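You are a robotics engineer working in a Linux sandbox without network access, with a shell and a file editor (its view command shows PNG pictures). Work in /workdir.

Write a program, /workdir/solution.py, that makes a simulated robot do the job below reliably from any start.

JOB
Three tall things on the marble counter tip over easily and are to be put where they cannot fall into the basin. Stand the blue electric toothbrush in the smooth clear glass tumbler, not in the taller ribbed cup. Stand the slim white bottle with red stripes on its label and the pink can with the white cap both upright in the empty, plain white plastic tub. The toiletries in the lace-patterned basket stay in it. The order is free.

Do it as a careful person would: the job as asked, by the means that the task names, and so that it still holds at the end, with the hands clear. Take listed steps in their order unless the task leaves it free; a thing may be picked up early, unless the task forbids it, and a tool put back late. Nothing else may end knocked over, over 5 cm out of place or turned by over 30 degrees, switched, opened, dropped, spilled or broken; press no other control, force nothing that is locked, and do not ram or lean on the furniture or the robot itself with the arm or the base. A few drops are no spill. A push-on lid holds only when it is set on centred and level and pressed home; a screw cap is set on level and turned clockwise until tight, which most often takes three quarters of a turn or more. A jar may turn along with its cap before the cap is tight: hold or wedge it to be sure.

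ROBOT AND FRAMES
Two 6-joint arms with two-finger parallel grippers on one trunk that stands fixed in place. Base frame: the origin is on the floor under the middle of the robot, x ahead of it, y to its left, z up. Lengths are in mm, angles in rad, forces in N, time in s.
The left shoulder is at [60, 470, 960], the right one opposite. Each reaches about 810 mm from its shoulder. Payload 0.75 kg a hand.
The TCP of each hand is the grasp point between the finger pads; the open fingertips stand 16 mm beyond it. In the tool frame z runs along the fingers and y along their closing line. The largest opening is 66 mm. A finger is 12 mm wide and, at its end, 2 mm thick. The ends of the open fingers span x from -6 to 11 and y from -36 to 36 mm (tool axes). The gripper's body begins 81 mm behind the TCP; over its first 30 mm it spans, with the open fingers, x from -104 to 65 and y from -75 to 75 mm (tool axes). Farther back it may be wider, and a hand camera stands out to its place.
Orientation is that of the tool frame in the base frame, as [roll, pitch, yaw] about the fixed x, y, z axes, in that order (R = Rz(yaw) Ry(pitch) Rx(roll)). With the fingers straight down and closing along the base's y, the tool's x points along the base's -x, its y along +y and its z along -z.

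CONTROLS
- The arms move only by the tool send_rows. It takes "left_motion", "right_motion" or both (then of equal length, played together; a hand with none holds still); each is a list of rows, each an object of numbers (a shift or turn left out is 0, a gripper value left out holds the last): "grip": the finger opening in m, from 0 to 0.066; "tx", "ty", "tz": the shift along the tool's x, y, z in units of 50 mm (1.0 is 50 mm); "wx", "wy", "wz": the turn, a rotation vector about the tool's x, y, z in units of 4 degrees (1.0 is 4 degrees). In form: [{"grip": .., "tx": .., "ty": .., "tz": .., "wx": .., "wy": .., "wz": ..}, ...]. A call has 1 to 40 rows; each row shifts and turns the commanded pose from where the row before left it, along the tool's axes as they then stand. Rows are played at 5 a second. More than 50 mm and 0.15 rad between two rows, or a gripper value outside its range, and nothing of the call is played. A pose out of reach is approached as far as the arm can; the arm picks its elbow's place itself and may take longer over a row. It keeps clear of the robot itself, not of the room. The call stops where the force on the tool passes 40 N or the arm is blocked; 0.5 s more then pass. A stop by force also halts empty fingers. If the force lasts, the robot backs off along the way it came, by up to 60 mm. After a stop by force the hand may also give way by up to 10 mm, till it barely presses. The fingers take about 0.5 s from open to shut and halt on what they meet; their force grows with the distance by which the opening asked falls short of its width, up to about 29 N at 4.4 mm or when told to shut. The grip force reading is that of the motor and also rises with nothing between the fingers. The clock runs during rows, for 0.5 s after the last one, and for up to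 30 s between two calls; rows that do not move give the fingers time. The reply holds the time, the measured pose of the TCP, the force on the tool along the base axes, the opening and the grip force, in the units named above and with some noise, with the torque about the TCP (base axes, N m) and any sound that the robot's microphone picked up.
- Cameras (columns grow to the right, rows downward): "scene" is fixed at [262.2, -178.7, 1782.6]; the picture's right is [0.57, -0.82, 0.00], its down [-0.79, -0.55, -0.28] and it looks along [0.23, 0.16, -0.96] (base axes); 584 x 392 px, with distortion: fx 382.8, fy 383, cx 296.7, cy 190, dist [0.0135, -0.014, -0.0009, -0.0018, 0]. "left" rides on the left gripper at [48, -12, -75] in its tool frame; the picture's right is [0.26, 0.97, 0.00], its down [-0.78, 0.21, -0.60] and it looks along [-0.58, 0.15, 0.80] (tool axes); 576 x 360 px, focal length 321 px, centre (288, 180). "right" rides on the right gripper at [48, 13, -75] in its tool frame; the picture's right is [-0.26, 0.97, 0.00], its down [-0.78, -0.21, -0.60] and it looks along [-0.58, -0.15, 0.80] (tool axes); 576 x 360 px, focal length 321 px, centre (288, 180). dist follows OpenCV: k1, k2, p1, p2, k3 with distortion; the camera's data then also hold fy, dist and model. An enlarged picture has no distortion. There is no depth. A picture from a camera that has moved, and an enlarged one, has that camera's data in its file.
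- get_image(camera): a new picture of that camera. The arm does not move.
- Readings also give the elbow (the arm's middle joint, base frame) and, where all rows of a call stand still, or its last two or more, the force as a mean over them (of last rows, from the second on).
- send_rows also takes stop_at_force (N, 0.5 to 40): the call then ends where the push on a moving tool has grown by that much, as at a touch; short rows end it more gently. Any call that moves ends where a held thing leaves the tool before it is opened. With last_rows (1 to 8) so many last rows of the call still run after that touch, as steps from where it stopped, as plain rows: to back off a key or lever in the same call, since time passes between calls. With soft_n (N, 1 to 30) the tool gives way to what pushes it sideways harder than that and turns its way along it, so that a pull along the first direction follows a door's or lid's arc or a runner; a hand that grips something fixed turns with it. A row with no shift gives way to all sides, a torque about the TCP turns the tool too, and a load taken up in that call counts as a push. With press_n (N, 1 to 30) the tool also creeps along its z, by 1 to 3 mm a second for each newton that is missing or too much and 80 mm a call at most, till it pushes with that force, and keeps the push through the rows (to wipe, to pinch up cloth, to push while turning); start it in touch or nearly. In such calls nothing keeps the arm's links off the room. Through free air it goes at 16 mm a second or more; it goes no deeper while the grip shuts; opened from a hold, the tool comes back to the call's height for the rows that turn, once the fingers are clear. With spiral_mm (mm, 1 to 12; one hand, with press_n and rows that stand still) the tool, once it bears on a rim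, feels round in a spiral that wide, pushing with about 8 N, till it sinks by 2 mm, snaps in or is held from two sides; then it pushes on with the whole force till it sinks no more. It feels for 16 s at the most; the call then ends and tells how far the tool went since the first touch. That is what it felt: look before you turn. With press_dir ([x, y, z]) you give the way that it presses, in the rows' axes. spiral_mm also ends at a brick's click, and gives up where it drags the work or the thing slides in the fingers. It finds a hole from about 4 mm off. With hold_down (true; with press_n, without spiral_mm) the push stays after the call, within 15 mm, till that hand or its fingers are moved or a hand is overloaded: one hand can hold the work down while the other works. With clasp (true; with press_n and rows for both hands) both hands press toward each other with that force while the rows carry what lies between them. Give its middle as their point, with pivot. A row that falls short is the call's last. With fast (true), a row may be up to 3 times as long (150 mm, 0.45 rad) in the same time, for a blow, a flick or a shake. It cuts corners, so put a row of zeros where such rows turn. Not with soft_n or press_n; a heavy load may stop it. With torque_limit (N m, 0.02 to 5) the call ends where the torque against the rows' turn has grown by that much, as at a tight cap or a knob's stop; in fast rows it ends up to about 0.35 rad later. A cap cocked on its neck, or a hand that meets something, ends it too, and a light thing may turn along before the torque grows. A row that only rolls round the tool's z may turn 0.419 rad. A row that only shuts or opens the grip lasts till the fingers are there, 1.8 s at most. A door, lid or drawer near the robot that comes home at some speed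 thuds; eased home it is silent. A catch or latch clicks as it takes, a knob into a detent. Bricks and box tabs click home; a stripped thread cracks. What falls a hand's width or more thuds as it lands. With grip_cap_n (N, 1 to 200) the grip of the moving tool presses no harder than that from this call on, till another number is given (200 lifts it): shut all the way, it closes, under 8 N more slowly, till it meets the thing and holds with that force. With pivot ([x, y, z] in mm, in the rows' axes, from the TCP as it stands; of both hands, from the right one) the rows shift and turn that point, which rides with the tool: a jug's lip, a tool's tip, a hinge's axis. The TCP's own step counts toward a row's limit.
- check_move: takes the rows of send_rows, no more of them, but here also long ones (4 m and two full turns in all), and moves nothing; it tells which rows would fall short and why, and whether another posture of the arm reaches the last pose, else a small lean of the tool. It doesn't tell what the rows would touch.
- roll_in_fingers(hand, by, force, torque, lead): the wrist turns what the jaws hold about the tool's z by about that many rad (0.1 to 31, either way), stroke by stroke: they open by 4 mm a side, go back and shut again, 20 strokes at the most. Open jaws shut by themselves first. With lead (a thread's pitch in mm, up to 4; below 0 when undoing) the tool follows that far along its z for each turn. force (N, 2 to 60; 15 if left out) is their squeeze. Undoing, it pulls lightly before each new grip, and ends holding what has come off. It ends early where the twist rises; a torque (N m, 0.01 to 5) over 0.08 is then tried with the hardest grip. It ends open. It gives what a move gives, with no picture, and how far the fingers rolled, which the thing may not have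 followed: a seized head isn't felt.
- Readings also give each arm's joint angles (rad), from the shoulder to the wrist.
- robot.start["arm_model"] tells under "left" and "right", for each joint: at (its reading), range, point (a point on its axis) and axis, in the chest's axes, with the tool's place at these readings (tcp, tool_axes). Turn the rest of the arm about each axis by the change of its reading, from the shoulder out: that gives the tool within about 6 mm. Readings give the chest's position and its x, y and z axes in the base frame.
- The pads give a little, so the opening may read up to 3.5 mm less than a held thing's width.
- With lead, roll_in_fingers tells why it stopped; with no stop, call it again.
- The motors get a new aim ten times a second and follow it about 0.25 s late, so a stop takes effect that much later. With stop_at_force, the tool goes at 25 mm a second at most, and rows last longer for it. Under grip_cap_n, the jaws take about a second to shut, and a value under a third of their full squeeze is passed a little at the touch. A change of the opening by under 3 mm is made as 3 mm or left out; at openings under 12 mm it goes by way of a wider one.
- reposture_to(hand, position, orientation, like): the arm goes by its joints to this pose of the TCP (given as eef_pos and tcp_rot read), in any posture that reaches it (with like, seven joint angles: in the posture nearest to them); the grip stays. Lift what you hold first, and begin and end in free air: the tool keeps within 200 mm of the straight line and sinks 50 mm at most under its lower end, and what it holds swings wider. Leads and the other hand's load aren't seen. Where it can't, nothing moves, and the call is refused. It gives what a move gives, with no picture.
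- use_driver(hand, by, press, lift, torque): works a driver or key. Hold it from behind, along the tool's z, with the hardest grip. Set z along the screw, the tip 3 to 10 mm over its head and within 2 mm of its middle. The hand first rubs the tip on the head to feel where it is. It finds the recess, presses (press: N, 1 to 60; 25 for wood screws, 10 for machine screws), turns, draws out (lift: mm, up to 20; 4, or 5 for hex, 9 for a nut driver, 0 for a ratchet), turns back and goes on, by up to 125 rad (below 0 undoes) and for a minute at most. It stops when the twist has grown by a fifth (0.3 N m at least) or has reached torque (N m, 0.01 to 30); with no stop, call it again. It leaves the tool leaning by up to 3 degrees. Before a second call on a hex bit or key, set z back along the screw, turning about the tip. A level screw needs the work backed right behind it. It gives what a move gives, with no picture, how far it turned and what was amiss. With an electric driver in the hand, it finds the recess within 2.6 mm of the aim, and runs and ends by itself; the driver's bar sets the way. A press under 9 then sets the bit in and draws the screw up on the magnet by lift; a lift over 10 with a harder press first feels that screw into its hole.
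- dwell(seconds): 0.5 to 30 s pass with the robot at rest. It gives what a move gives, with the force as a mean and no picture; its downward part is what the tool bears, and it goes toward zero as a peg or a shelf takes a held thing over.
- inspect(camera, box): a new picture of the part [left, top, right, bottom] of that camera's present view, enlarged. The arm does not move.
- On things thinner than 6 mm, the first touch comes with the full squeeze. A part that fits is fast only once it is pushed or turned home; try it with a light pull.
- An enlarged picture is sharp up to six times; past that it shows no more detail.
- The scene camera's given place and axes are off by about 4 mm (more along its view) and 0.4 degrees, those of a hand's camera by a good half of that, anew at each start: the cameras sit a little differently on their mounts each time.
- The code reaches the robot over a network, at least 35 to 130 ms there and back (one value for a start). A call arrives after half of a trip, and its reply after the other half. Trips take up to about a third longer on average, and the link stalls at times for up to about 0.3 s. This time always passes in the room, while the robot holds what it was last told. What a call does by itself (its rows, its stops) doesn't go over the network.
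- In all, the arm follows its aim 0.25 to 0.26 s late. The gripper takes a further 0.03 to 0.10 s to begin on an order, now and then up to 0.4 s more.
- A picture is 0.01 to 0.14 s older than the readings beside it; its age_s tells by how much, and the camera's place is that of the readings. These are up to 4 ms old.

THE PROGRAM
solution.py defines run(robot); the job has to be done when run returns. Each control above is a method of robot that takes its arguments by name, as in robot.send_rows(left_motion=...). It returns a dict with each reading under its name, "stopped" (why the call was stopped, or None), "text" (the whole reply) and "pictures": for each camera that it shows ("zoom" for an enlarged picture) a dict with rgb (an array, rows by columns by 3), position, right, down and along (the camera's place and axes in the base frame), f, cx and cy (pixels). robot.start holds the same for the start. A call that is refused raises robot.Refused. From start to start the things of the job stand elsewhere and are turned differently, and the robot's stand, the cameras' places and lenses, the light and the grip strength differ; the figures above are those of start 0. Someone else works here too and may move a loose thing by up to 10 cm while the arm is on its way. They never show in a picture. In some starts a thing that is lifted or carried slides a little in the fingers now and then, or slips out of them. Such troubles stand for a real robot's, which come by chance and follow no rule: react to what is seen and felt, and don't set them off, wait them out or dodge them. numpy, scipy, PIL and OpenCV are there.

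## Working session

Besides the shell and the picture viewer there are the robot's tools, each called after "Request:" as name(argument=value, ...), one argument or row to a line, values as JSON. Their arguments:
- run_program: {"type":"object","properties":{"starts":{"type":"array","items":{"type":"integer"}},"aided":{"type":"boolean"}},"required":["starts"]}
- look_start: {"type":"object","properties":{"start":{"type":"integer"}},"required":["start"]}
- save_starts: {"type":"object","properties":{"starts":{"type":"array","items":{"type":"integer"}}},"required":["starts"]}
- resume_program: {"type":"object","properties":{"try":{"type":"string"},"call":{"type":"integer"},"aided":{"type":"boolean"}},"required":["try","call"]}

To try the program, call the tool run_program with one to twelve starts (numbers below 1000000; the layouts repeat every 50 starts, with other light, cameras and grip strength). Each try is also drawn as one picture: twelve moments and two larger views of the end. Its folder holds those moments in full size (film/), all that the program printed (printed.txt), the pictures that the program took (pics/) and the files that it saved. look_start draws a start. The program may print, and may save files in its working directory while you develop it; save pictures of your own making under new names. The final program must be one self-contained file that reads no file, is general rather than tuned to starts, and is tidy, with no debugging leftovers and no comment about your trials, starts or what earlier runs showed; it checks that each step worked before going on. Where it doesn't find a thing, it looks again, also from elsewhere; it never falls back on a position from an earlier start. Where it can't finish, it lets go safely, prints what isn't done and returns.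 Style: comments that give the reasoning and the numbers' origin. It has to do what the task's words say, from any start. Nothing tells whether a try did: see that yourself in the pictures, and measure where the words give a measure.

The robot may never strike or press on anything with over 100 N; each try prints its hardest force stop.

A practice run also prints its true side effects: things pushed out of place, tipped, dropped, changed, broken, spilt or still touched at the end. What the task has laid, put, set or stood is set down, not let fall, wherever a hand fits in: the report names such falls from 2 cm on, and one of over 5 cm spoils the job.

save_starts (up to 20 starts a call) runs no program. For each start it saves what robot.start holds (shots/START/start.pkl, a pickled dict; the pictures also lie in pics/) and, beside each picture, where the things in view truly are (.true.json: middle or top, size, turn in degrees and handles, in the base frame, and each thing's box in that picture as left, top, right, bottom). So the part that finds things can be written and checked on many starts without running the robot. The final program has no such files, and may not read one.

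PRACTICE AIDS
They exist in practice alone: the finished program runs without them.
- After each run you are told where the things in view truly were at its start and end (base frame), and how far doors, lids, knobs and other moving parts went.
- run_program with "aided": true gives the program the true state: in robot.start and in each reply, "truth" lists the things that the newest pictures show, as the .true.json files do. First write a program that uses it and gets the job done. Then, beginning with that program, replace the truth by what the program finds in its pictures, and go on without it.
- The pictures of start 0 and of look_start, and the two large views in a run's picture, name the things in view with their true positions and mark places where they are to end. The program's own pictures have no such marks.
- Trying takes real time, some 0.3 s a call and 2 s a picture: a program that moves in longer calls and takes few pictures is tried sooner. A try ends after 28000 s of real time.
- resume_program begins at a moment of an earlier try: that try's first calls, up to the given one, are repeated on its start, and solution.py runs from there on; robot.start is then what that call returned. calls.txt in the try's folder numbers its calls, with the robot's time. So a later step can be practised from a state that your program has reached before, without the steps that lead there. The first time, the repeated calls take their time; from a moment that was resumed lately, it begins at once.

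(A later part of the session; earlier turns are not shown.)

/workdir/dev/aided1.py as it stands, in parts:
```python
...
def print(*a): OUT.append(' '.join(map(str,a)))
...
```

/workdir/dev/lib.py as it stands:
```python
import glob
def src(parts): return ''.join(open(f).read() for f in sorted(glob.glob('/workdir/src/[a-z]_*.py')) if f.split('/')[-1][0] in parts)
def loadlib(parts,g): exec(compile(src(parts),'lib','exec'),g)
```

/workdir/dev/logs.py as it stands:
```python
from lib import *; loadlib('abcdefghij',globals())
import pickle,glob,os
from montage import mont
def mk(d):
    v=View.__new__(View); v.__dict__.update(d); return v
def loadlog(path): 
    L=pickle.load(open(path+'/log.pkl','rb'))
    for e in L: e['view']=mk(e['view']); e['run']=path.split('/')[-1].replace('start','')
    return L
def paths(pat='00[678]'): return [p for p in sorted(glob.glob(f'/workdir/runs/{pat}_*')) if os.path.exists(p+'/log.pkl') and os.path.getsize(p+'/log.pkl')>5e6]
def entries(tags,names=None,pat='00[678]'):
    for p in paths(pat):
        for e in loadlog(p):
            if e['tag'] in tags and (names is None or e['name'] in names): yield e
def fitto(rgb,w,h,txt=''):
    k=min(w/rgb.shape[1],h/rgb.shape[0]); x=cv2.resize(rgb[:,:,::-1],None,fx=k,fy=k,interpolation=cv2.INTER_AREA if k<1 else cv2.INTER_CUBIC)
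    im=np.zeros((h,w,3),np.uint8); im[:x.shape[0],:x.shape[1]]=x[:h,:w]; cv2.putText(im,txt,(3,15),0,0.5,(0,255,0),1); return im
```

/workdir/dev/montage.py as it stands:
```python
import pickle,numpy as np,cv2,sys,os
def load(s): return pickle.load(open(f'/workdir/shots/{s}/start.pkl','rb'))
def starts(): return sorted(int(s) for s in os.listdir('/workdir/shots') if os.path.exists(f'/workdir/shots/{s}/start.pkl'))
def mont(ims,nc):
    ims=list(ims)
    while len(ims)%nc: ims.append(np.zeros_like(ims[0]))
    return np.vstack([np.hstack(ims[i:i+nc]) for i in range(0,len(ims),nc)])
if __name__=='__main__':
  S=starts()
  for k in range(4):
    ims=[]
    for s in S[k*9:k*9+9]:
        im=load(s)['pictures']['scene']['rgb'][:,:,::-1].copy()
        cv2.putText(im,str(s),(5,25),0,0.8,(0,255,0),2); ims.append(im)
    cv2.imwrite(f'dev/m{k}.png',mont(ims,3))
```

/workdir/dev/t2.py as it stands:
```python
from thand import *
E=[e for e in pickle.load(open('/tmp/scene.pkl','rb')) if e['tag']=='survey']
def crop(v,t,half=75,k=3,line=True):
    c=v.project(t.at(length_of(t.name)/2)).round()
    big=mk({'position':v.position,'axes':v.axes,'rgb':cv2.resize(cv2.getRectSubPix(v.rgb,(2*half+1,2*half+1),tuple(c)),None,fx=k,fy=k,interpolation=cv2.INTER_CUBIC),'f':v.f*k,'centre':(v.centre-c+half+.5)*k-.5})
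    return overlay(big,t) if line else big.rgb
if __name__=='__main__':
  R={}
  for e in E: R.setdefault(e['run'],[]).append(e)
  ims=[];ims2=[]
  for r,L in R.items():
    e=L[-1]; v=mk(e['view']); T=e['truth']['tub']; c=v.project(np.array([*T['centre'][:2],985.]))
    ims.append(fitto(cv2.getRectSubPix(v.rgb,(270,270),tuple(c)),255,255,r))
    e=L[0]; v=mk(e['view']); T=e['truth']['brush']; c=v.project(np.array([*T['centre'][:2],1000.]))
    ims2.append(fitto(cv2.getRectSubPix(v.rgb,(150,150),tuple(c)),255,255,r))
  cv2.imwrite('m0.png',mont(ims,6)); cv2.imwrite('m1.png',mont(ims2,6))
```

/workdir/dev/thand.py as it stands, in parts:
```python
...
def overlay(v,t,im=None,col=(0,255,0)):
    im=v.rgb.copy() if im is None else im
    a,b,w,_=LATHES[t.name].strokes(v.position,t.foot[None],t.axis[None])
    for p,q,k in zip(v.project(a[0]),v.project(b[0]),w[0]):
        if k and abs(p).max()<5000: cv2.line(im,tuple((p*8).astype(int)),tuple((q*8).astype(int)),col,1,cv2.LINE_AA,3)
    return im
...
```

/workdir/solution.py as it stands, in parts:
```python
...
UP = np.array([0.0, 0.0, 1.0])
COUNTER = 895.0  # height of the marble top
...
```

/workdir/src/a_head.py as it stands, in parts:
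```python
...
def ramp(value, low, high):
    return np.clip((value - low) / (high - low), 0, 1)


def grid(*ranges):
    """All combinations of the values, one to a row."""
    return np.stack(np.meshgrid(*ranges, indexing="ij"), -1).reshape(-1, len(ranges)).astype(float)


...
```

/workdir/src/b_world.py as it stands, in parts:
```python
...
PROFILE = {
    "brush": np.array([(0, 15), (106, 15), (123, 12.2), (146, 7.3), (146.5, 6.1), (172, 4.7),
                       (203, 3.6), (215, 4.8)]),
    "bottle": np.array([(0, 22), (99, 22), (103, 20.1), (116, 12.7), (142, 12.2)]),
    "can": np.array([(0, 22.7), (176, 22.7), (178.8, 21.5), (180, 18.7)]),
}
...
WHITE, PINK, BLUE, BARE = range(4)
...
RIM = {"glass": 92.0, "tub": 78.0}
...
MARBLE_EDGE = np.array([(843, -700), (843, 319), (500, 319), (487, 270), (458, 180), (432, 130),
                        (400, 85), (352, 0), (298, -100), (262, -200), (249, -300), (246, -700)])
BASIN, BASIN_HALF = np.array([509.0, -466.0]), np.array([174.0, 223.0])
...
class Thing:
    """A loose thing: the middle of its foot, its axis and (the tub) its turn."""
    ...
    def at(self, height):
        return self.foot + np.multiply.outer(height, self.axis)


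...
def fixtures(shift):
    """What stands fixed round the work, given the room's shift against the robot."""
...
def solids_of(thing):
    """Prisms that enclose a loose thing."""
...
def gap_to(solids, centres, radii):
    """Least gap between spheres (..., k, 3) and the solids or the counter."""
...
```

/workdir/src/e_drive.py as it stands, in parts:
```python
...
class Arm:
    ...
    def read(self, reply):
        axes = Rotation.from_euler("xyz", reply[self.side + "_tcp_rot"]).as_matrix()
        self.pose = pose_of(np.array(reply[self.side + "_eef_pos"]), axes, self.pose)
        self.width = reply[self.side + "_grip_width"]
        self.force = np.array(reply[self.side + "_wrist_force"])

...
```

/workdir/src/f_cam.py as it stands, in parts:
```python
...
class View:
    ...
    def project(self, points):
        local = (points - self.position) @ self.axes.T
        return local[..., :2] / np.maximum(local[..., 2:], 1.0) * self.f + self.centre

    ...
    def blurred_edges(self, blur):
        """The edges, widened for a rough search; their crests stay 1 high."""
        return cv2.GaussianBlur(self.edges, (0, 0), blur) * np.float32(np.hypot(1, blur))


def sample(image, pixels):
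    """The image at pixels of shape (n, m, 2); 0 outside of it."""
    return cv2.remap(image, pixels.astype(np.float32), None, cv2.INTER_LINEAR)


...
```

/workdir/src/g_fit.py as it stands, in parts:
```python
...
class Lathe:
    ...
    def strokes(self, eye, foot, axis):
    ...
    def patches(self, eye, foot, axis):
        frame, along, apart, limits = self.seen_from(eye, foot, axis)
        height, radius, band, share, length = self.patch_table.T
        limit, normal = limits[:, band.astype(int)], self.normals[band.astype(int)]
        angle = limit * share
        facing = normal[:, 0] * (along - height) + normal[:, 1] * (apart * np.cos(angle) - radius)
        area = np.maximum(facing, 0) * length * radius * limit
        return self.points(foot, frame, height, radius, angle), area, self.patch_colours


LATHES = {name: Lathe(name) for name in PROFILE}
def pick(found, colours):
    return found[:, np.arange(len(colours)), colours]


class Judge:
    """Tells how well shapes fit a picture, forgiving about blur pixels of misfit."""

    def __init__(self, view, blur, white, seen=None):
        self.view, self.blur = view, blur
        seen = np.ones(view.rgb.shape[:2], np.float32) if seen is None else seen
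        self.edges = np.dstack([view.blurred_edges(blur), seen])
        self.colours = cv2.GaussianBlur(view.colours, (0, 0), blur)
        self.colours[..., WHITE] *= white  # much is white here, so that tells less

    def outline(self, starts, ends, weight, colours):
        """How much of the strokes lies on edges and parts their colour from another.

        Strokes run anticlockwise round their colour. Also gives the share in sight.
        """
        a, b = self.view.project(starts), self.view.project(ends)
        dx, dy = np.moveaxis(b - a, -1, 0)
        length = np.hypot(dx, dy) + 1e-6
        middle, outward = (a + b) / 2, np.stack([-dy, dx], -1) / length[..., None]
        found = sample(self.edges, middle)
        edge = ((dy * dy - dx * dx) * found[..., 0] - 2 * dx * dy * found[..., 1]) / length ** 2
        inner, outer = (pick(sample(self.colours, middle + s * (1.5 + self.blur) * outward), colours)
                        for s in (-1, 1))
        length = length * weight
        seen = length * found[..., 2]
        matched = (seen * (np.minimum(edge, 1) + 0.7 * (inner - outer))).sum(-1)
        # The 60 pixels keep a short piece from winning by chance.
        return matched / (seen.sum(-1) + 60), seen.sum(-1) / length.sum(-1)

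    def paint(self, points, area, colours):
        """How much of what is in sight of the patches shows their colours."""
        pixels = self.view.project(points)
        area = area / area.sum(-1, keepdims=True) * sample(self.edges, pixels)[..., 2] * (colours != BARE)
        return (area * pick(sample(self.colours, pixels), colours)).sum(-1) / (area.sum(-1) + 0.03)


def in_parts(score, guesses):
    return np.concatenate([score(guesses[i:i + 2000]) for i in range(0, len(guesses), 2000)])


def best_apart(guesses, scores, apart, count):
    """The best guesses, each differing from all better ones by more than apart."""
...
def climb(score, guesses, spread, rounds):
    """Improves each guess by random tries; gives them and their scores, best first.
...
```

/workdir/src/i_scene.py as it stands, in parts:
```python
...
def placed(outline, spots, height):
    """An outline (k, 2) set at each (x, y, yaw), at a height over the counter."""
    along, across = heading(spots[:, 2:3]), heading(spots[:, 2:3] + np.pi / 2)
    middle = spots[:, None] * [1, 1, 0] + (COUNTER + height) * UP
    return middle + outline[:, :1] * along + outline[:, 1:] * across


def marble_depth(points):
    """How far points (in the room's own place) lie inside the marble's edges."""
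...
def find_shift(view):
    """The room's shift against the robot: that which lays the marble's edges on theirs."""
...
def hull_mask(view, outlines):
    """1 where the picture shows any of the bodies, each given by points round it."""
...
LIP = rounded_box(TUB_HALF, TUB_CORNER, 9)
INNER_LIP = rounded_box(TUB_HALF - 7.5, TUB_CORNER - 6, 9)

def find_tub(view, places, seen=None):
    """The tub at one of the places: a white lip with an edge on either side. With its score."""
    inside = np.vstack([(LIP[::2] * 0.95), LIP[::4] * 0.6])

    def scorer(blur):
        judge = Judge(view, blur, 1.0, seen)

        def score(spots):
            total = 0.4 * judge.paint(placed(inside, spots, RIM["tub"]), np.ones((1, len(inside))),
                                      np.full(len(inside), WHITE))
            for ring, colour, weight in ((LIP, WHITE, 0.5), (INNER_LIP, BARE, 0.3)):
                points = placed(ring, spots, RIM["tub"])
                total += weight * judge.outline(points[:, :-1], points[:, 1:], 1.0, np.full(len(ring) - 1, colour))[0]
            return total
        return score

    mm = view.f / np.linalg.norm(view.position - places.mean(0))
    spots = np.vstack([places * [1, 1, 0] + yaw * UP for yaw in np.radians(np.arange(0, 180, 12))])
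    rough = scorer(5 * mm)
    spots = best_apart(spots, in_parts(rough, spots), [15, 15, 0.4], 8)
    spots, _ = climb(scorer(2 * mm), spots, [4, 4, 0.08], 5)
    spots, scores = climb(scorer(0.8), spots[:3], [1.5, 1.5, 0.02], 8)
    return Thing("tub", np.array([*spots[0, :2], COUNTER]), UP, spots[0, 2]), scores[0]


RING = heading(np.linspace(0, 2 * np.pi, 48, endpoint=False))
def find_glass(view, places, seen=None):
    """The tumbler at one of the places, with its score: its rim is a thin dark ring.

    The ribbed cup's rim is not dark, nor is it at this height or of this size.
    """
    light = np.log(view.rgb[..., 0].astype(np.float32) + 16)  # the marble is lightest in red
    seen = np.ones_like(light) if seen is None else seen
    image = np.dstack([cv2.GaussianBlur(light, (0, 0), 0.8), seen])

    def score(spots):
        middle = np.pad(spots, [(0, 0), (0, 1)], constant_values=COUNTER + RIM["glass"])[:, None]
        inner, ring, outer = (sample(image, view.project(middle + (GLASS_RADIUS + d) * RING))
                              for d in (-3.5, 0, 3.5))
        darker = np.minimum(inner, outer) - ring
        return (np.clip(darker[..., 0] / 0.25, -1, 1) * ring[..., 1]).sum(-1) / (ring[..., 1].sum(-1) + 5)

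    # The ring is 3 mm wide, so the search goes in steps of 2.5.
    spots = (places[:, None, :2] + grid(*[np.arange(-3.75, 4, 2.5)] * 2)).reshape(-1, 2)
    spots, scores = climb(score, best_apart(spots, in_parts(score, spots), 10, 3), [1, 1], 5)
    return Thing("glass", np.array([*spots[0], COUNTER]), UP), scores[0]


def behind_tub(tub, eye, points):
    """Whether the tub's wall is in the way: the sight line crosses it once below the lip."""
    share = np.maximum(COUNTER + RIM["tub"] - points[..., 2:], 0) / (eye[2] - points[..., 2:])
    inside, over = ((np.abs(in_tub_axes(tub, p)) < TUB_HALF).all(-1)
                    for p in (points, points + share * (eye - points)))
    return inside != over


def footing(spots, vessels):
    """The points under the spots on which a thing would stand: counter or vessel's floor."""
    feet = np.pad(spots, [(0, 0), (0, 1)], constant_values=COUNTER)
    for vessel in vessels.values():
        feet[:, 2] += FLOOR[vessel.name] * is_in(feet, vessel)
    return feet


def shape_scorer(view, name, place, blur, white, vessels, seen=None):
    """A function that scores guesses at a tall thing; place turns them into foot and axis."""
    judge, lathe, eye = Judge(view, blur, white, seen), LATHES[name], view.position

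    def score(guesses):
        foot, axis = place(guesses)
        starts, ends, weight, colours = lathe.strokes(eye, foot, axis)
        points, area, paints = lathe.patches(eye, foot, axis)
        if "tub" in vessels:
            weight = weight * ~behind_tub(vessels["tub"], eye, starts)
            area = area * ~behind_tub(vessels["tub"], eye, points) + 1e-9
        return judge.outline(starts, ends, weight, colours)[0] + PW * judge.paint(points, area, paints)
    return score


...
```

View /workdir/dev/m0.png

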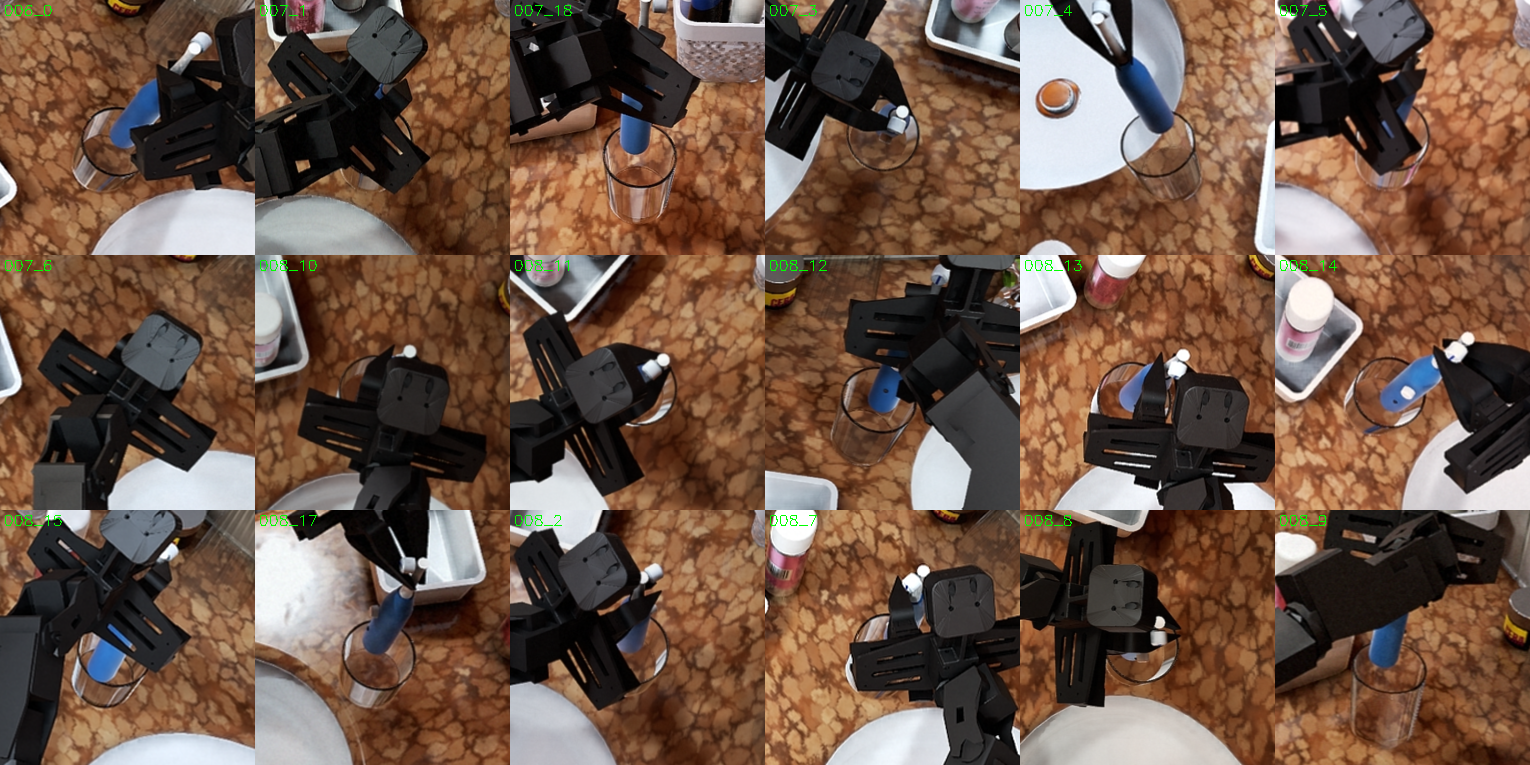

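View /workdir/dev/m1.png

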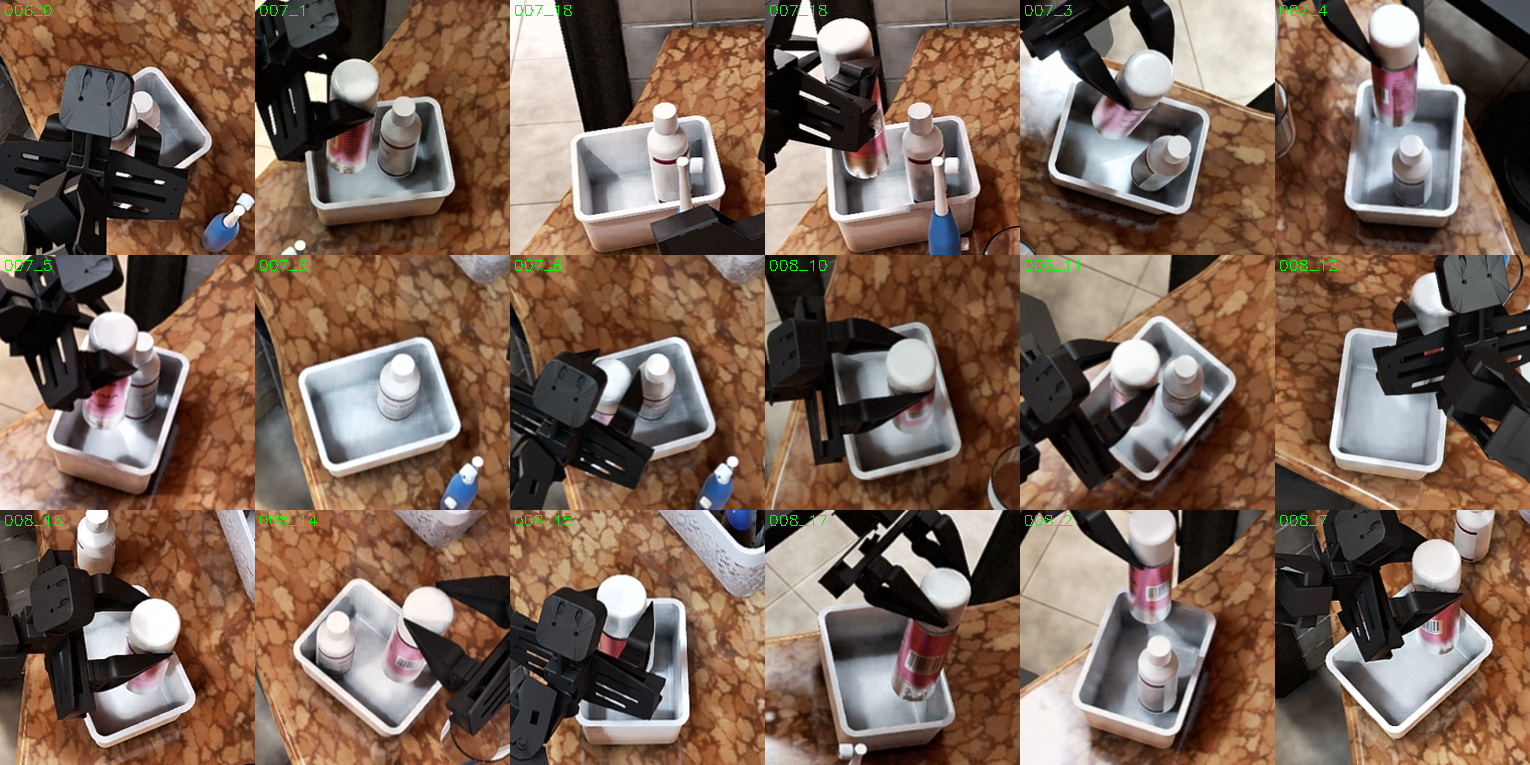

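```bash
cd /workdir; python - <<'E'
p='src/g_fit.py'; s=open(p).read()
old=s[s.index("class Judge:"):s.index("    def outline(")]
new='''class Judge:
    """Tells how well shapes fit a picture, forgiving about blur pixels of misfit.

    Each of the last three may be a map over the picture: white and trust tell how much
    a white pixel and any pixel count, and seen where nothing stands in the way.
    """

    def __init__(self, view, blur, white=1.0, trust=1.0, seen=1.0):
        self.view, self.blur = view, blur
        ones = np.ones(view.rgb.shape[:2], np.float32)
        trust = (ones * trust)[..., None]
        self.edges = np.dstack([view.blurred_edges(blur) * trust, ones * seen])
        colours = view.colours * trust
        colours[..., WHITE] *= white
        self.colours = cv2.GaussianBlur(colours, (0, 0), blur)

'''
s=s.replace(old,new); open(p,'w').write(s)
p='src/i_scene.py'; s=open(p).read()
s=s.replace("judge = Judge(view, blur, 1.0, seen)","judge = Judge(view, blur, seen=seen)").replace("seen=None):","seen=1.0):")
s=s.replace("""    seen = np.ones_like(light) if seen is None else seen
    image = np.dstack([cv2.GaussianBlur(light, (0, 0), 0.8), seen])""","""    image = np.dstack([cv2.GaussianBlur(light, (0, 0), 0.8), np.ones_like(light) * seen])""")
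s=s[:s.index("def shape_scorer")]+'''def shape_scorer(judge, name, place, tub):
    """A function that scores guesses at a tall thing; place turns them into foot and axis."""
    lathe, eye = LATHES[name], judge.view.position

    def score(guesses):
        foot, axis = place(guesses)
        starts, ends, weight, colours = lathe.strokes(eye, foot, axis)
        points, area, paints = lathe.patches(eye, foot, axis)
        if tub:
            weight = weight * ~behind_tub(tub, eye, starts)
            area = area * ~behind_tub(tub, eye, points) + 1e-9
        return judge.outline(starts, ends, weight, colours)[0] + PW * judge.paint(points, area, paints)
    return score


def backdrop(view, shift, tub):
    """How much white, and how much anything, tells of a tall thing at each pixel."""
    edge = np.pad(MARBLE_EDGE + shift, [(0, 0), (0, 1)], constant_values=COUNTER)
    marble = cv2.fillPoly(np.zeros_like(view.marble), [view.project(edge).astype(np.int32)], 1)
    basin = hull_mask(view, [RING * [*BASIN_HALF, 0] + [*(BASIN + shift), COUNTER]])
    clutter = hull_mask(view, map(prism_points, fixtures(shift)[WALLS:]))
    white = 0.4 + 0.6 * marble * (1 - basin) * (1 - clutter)
    if tub:
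        # Inside it, only the caps are as bright as its lip.
        light = cv2.GaussianBlur(view.rgb[..., 1].astype(np.float32), (0, 0), 0.8)
        lip = placed((LIP + INNER_LIP[np.linspace(0, len(INNER_LIP) - 1, len(LIP)).astype(int)]) / 2,
                     np.array([[*tub.foot[:2], tub.yaw]]), RIM["tub"])
        level = np.quantile(sample(light, view.project(lip)), 0.8) + 1
        white = np.where(hull_mask(view, map(prism_points, solids_of(tub))), ramp(light / level, L0, L1), white)
    return white.astype(np.float32), 1 - CL * clutter


def find_standing(judges, name, places, vessels):
    """The likeliest places of an upright thing, and their scores, best first."""
    def place(spots):
        return footing(spots, vessels), np.tile(UP, (len(spots), 1))

    rough, fine = (shape_scorer(judge, name, place, vessels.get("tub")) for judge in judges)
    spots = (places[:, None, :2] + grid([-2.5, 2.5], [-2.5, 2.5])).reshape(-1, 2)
    spots, scores = climb(fine, best_apart(spots, in_parts(rough, spots), 15, 12), [2.5, 2.5], 6)
    return [Thing(name, foot, UP) for foot in footing(spots, vessels)], scores


def body_points(thing):
    """Points round each band of a tall thing."""
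    across = np.linalg.svd(thing.axis[None])[2][1:]
    rings = [thing.at(h) + (r + 2) * RING[::3, :2] @ across for h, r in PROFILE[thing.name]]
    return [np.array(pair) for pair in zip(rings, rings[1:])]
PW=0.5;CL=0.6;L0=.5;L1=.95;WALLS=3
'''
open(p,'w').write(s)
E
cd dev; cat > t3.py <<'E'
from logs import *
import time,sys,logs
E=[e for e in pickle.load(open('/tmp/scene.pkl','rb')) if e['tag']=='survey']
for a in sys.argv[1:]: exec(a,logs.__dict__)
last=None; S={}
for e in E:
    v=mk(e['view']); t0=time.time()
    if e['run']!=last:
        sh=find_shift(v); room=fixtures(sh)
        P=grid(np.arange(250,840,10),np.arange(-450,450,10),[COUNTER]); P=P[(marble_depth(P-[*sh,0])>0)&(gap_to(room[3:],P[:,None]+30*UP,0)>10)]
        V={'tub':find_tub(v,P)[0],'glass':find_glass(v,P)[0]}
    V['tub']=find_tub(v,P[np.abs(P-V['tub'].foot).max(1)<30])[0]
    last=e['run']; t1=time.time()
    white,trust=backdrop(v,sh,V['tub']); off=V['tub'].foot[:2]-e['truth']['tub']['centre'][:2]
    out=e['run'].ljust(7); mm=v.f/np.linalg.norm(v.position-P.mean(0))
    TT={n:Thing(n,np.array([*(e['truth'][n]['centre'][:2]+off),e['truth'][n]['foot_top_z'][0]]),UP) for n in PROFILE}
    for n in PROFILE:
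        seen=1-hull_mask(v,[p for k in PROFILE if k!=n for p in body_points(TT[k])])
        J=[Judge(v,b,white,trust,seen) for b in (2*mm,0.8)]
        ts,q=find_standing(J,n,P,V); T=e['truth'][n]
        d=np.array([t.foot[:2]-T['centre'][:2]-off for t in ts]); r=np.hypot(*d.T); good=r<15
        i=good.argmax(); inn=T['foot_top_z'][0]>897
        S.setdefault((n,inn),[]).append((q[i] if good.any() else 0,q[~good].max(),r[i] if good.any() else 15,e['run']))
for k,L in sorted(S.items()):
    A=np.array([l[:3] for l in L]); o=np.argsort(A[:,0]-A[:,1])
    print(k,'true min %.2f mean %.2f false max %.2f mean %.2f err rms %.1f max %.1f'%(A[:,0].min(),A[:,0].mean(),A[:,1].max(),A[:,1].mean(),np.sqrt((A[:,2]**2).mean()),A[:,2].max()),[(L[i][3],*A[i].round(2).tolist()) for i in o[:4]])
E
(python t3.py > /tmp/a.txt & python t3.py "SEAMS.update(brush=(146,215),bottle=(116,142),can=(133,138,178.8)); LATHES.update({n:Lathe(n) for n in PROFILE})" > /tmp/b.txt; wait; cat /tmp/a.txt; echo; cat /tmp/b.txt)
```

```text
('bottle', False) true min 0.80 mean 0.88 false max 0.76 mean 0.61 err rms 3.4 max 6.0 [('007_18', 0.8, 0.76, 0.79), ('008_2', 0.83, 0.76, 2.67), ('008_2', 0.83, 0.75, 2.66), ('007_5', 0.83, 0.68, 2.33)]
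('bottle', True) true min 0.00 mean 0.40 false max 0.77 mean 0.61 err rms 9.4 max 15.0 [('008_2', 0.0, 0.77, 15.0), ('008_2', 0.0, 0.77, 15.0), ('008_11', 0.0, 0.68, 15.0), ('008_11', 0.0, 0.67, 15.0)]
('brush', False) true min 0.32 mean 0.69 false max 0.76 mean 0.41 err rms 5.0 max 14.3 [('008_11', 0.32, 0.39, 13.8), ('008_11', 0.33, 0.34, 14.23), ('008_10', 0.45, 0.44, 9.2), ('008_11', 0.33, 0.25, 14.29)]
('brush', True) true min 0.50 mean 0.78 false max 0.66 mean 0.45 err rms 3.1 max 8.9 [('008_11', 0.5, 0.39, 8.92), ('007_3', 0.5, 0.34, 1.87), ('007_4', 0.71, 0.55, 4.0), ('007_4', 0.71, 0.54, 4.31)]
('can', False) true min 0.41 mean 0.90 false max 0.60 mean 0.44 err rms 3.3 max 5.2 [('007_18', 0.41, 0.56, 5.1), ('007_18', 0.41, 0.56, 5.02), ('007_18', 0.43, 0.55, 5.25), ('008_9', 0.49, 0.37, 3.82)]
('can', True) true min 0.59 mean 0.79 false max 0.60 mean 0.43 err rms 2.6 max 3.8 [('007_4', 0.7, 0.55, 3.58), ('008_10', 0.59, 0.44, 3.12), ('008_10', 0.6, 0.44, 3.22), ('007_3', 0.68, 0.51, 0.74)]

('bottle', False) true min 0.81 mean 0.90 false max 0.70 mean 0.60 err rms 3.3 max 6.2 [('008_2', 0.83, 0.7, 2.59), ('008_2', 0.83, 0.69, 2.61), ('008_9', 0.81, 0.67, 2.49), ('008_8', 0.81, 0.6, 3.04)]
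('bottle', True) true min 0.00 mean 0.38 false max 0.71 mean 0.57 err rms 9.4 max 15.0 [('008_2', 0.0, 0.71, 15.0), ('008_2', 0.0, 0.71, 15.0), ('007_3', 0.0, 0.64, 15.0), ('007_3', 0.0, 0.64, 15.0)]
('brush', False) true min 0.27 mean 0.65 false max 0.76 mean 0.40 err rms 3.6 max 9.2 [('008_11', 0.28, 0.36, 7.74), ('008_10', 0.38, 0.4, 9.15), ('008_11', 0.27, 0.3, 7.9), ('008_11', 0.28, 0.2, 7.96)]
('brush', True) true min 0.45 mean 0.73 false max 0.68 mean 0.44 err rms 2.8 max 5.2 [('008_11', 0.45, 0.36, 4.41), ('007_4', 0.67, 0.57, 4.33), ('007_4', 0.67, 0.56, 4.01), ('007_4', 0.68, 0.56, 3.56)]
('can', False) true min 0.39 mean 0.80 false max 0.55 mean 0.40 err rms 3.3 max 5.6 [('007_18', 0.39, 0.5, 5.61), ('007_18', 0.4, 0.5, 5.59), ('007_18', 0.41, 0.5, 5.45), ('008_9', 0.47, 0.37, 3.9)]
('can', True) true min 0.51 mean 0.67 false max 0.55 mean 0.40 err rms 2.6 max 3.8 [('007_3', 0.54, 0.48, 0.78), ('007_4', 0.59, 0.5, 3.25), ('008_10', 0.51, 0.36, 3.29), ('008_10', 0.51, 0.36, 3.29)]
```

```bash
cd /workdir/dev; cat > t5.py <<'E'
from t2 import *
import time,sys,logs
for a in sys.argv[2:]: exec(a,logs.__dict__)
R={}
for e in E: R.setdefault(e['run'],[]).append(e)
ims=[]
for spec in sys.argv[1].split():
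    r,i,n=spec.split(','); e=R[r][int(i)]; v=mk(e['view'])
    sh=find_shift(v); room=fixtures(sh)
    P=grid(np.arange(250,840,10),np.arange(-450,450,10),[COUNTER]); P=P[(marble_depth(P-[*sh,0])>0)&(gap_to(room[3:],P[:,None]+30*UP,0)>10)]
    V={'tub':find_tub(v,P)[0],'glass':find_glass(v,P)[0]}
    white,trust=backdrop(v,sh,V['tub']); off=V['tub'].foot[:2]-e['truth']['tub']['centre'][:2]; mm=v.f/np.linalg.norm(v.position-P.mean(0))
    TT={n:Thing(n,np.array([*(e['truth'][n]['centre'][:2]+off),e['truth'][n]['foot_top_z'][0]]),UP) for n in PROFILE}
    seen=1-hull_mask(v,[p for k in PROFILE if k!=n for p in body_points(TT[k])])
    J=[Judge(v,b,white,trust,seen) for b in (2*mm,0.8)]
    ts,q=find_standing(J,n,P,V)
    im=(v.rgb*(0.4+0.6*(trust*seen)[...,None])).astype(np.uint8)
    for t,s in list(zip(ts,q))[:3]:
        overlay(v,t,im); cv2.putText(im,'%.2f'%s,tuple(v.project(t.foot).astype(int)),0,0.8,(0,255,255),2)
    ims.append(fitto(im,520,520,spec))
cv2.imwrite('m0.png',mont(ims,3))
E
python t5.py "006_0,0,brush 007_18,0,bottle 008_2,3,bottle 008_11,3,bottle 007_18,0,can 007_4,3,brush"
```

```text
(no output)
```

View /workdir/dev/m0.png

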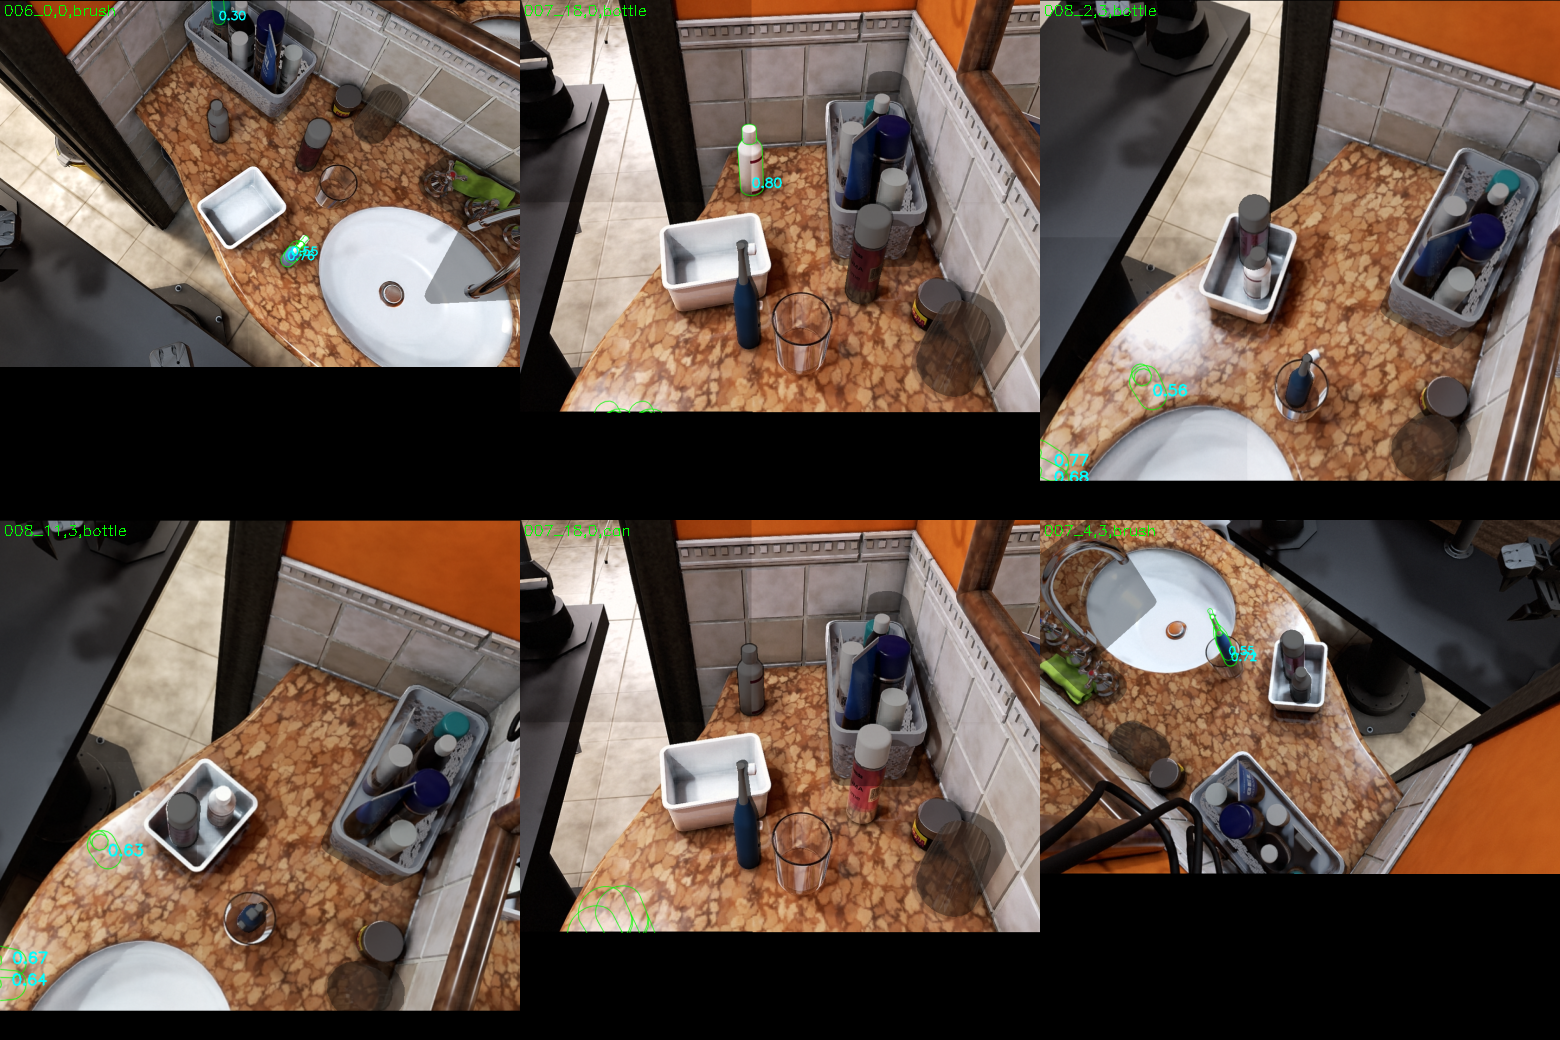

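```bash
cd /workdir; python - <<'E'
p='src/g_fit.py'; s=open(p).read()
old=s[s.index("        ones = np.ones(view.rgb"):s.index("    def outline(")]
new='''        inside = np.pad(np.ones(view.size[::-1] - 12, np.float32), 6)  # the border is no edge
        trust = np.ones_like(inside) * trust
        self.edges = np.dstack([view.blurred_edges(blur) * trust[..., None], inside * seen])
        colours = view.colours * np.dstack([trust * white, np.ones_like(trust), trust, trust])
        self.colours = cv2.GaussianBlur(colours, (0, 0), blur)

'''
s=s.replace(old,new)
s=s.replace('''        area = area / area.sum(-1, keepdims=True) * sample(self.edges, pixels)[..., 2] * (colours != BARE)
        return (area * pick(sample(self.colours, pixels), colours)).sum(-1) / (area.sum(-1) + 0.03)''','''        area = area * sample(self.edges, pixels)[..., 2]
        return (area * pick(sample(self.colours, pixels), colours)).sum(-1) / (area.sum(-1) + 0.1)''')
s=s.replace('''        return self.points(foot, frame, height, radius, angle), area, self.patch_colours''','''        area /= area.sum(-1, keepdims=True)
        return self.points(foot, frame, height, radius, angle), area, self.patch_colours''')
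open(p,'w').write(s)
p='src/i_scene.py'; s=open(p).read()
s=s.replace("np.ones((1, len(inside))),","1 / len(inside),")
s=s.replace('''        if tub:
            weight = weight * ~behind_tub(tub, eye, starts)
            area = area * ~behind_tub(tub, eye, points) + 1e-9
        return judge.outline(starts, ends, weight, colours)[0] + PW * judge.paint(points, area, paints)
''','''        area = area * np.isin(paints, (PINK, BLUE))  # glare on the marble is white as well
        if tub:
            weight = weight * ~behind_tub(tub, eye, starts) + 1e-9
            area = area * ~behind_tub(tub, eye, points)
        outline, sight = judge.outline(starts, ends, weight, colours)
        return (outline + PW * judge.paint(points, area, paints)) * sight ** SI
''').replace("PW=0.5;","PW=0.5;SI=0.5;")
open(p,'w').write(s)
E
cd dev; sed -i 's/good=r<15/good=r<22/' t3.py
(python t3.py > /tmp/a.txt & python t3.py "SEAMS.update(brush=(146,215),bottle=(116,142),can=(133,138,178.8)); LATHES.update({n:Lathe(n) for n in PROFILE})" > /tmp/b.txt; wait; cat /tmp/a.txt; echo; cat /tmp/b.txt)
```

```text
('bottle', False) true min 0.39 mean 0.45 false max 0.31 mean 0.25 err rms 3.3 max 5.8 [('007_4', 0.4, 0.27, 4.24), ('008_10', 0.45, 0.31, 3.42), ('008_10', 0.45, 0.31, 3.46), ('007_4', 0.4, 0.26, 4.29)]
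('bottle', True) true min 0.00 mean 0.28 false max 0.33 mean 0.26 err rms 4.7 max 15.0 [('008_15', 0.0, 0.23, 15.0), ('008_2', 0.0, 0.22, 15.0), ('008_2', 0.0, 0.21, 15.0), ('008_11', 0.21, 0.27, 2.61)]
('brush', False) true min 0.22 mean 0.63 false max 0.60 mean 0.28 err rms 3.9 max 9.2 [('008_11', 0.22, 0.18, 7.84), ('008_11', 0.22, 0.17, 8.0), ('008_11', 0.22, 0.17, 8.03), ('008_10', 0.36, 0.18, 4.45)]
('brush', True) true min 0.42 mean 0.73 false max 0.64 mean 0.38 err rms 3.1 max 8.5 [('007_4', 0.7, 0.54, 4.05), ('007_4', 0.7, 0.54, 4.31), ('007_4', 0.71, 0.54, 3.54), ('007_3', 0.42, 0.24, 1.81)]
('can', False) true min 0.66 mean 0.83 false max 0.48 mean 0.28 err rms 3.3 max 5.2 [('008_9', 0.7, 0.48, 3.82), ('008_9', 0.69, 0.46, 3.91), ('008_9', 0.71, 0.47, 5.14), ('008_15', 0.72, 0.3, 3.21)]
('can', True) true min 0.32 mean 0.63 false max 0.43 mean 0.27 err rms 2.6 max 3.8 [('008_10', 0.32, 0.25, 3.16), ('008_10', 0.32, 0.25, 3.15), ('008_10', 0.39, 0.25, 3.12), ('008_9', 0.5, 0.29, 2.78)]

('bottle', False) true min 0.42 mean 0.47 false max 0.26 mean 0.21 err rms 3.3 max 5.9 [('008_8', 0.44, 0.26, 5.39), ('008_8', 0.44, 0.26, 5.38), ('008_8', 0.46, 0.26, 5.22), ('008_9', 0.45, 0.25, 2.56)]
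('bottle', True) true min 0.00 mean 0.28 false max 0.29 mean 0.21 err rms 3.5 max 15.0 [('008_2', 0.0, 0.17, 15.0), ('008_11', 0.22, 0.26, 2.26), ('008_2', 0.17, 0.18, 3.61), ('007_4', 0.19, 0.19, 3.97)]
('brush', False) true min 0.20 mean 0.58 false max 0.62 mean 0.27 err rms 4.3 max 13.3 [('008_11', 0.21, 0.17, 9.69), ('008_11', 0.2, 0.16, 9.83), ('008_11', 0.21, 0.16, 9.88), ('008_10', 0.31, 0.18, 13.31)]
('brush', True) true min 0.40 mean 0.68 false max 0.65 mean 0.38 err rms 3.1 max 8.7 [('007_4', 0.67, 0.55, 4.07), ('007_4', 0.67, 0.55, 3.54), ('007_4', 0.67, 0.55, 4.32), ('008_15', 0.78, 0.62, 0.85)]
('can', False) true min 0.62 mean 0.73 false max 0.48 mean 0.25 err rms 3.3 max 5.4 [('008_9', 0.67, 0.48, 3.9), ('008_9', 0.65, 0.47, 4.05), ('008_9', 0.67, 0.48, 5.25), ('007_3', 0.63, 0.29, 2.0)]
('can', True) true min 0.24 mean 0.51 false max 0.40 mean 0.27 err rms 2.6 max 3.7 [('008_10', 0.24, 0.24, 3.29), ('008_10', 0.24, 0.24, 3.31), ('008_10', 0.27, 0.24, 3.07), ('008_11', 0.38, 0.26, 3.42)]
```

```bash
cd /workdir/dev; cat > t6.py <<'E'
from t2 import *
R={}
for e in E: R.setdefault(e['run'],[]).append(e)
ims=[]
for r in ['008_11','008_10','008_8','007_3','008_14','008_17']:
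    e=R[r][0]; v=mk(e['view']); T=e['truth']['brush']; c=tuple(v.project(np.array([*T['centre'][:2],1000.])).round())
    red,blue,lit=v.tints
    def cr(a): return cv2.getRectSubPix(np.ascontiguousarray(a),(101,101),c)
    ims+= [fitto(cr(v.rgb),250,250,r),fitto(cr((v.colours[...,[1,0,2]]*255).astype(np.uint8)),250,250,'colours'),fitto(cr(cv2.applyColorMap((ramp(blue-red,-1,1)*255).astype(np.uint8),cv2.COLORMAP_TURBO)[...,::-1]),250,250,'b-r')]
cv2.imwrite('m0.png',mont(ims,6))
E
python t6.py
```

```text
(no output)
```

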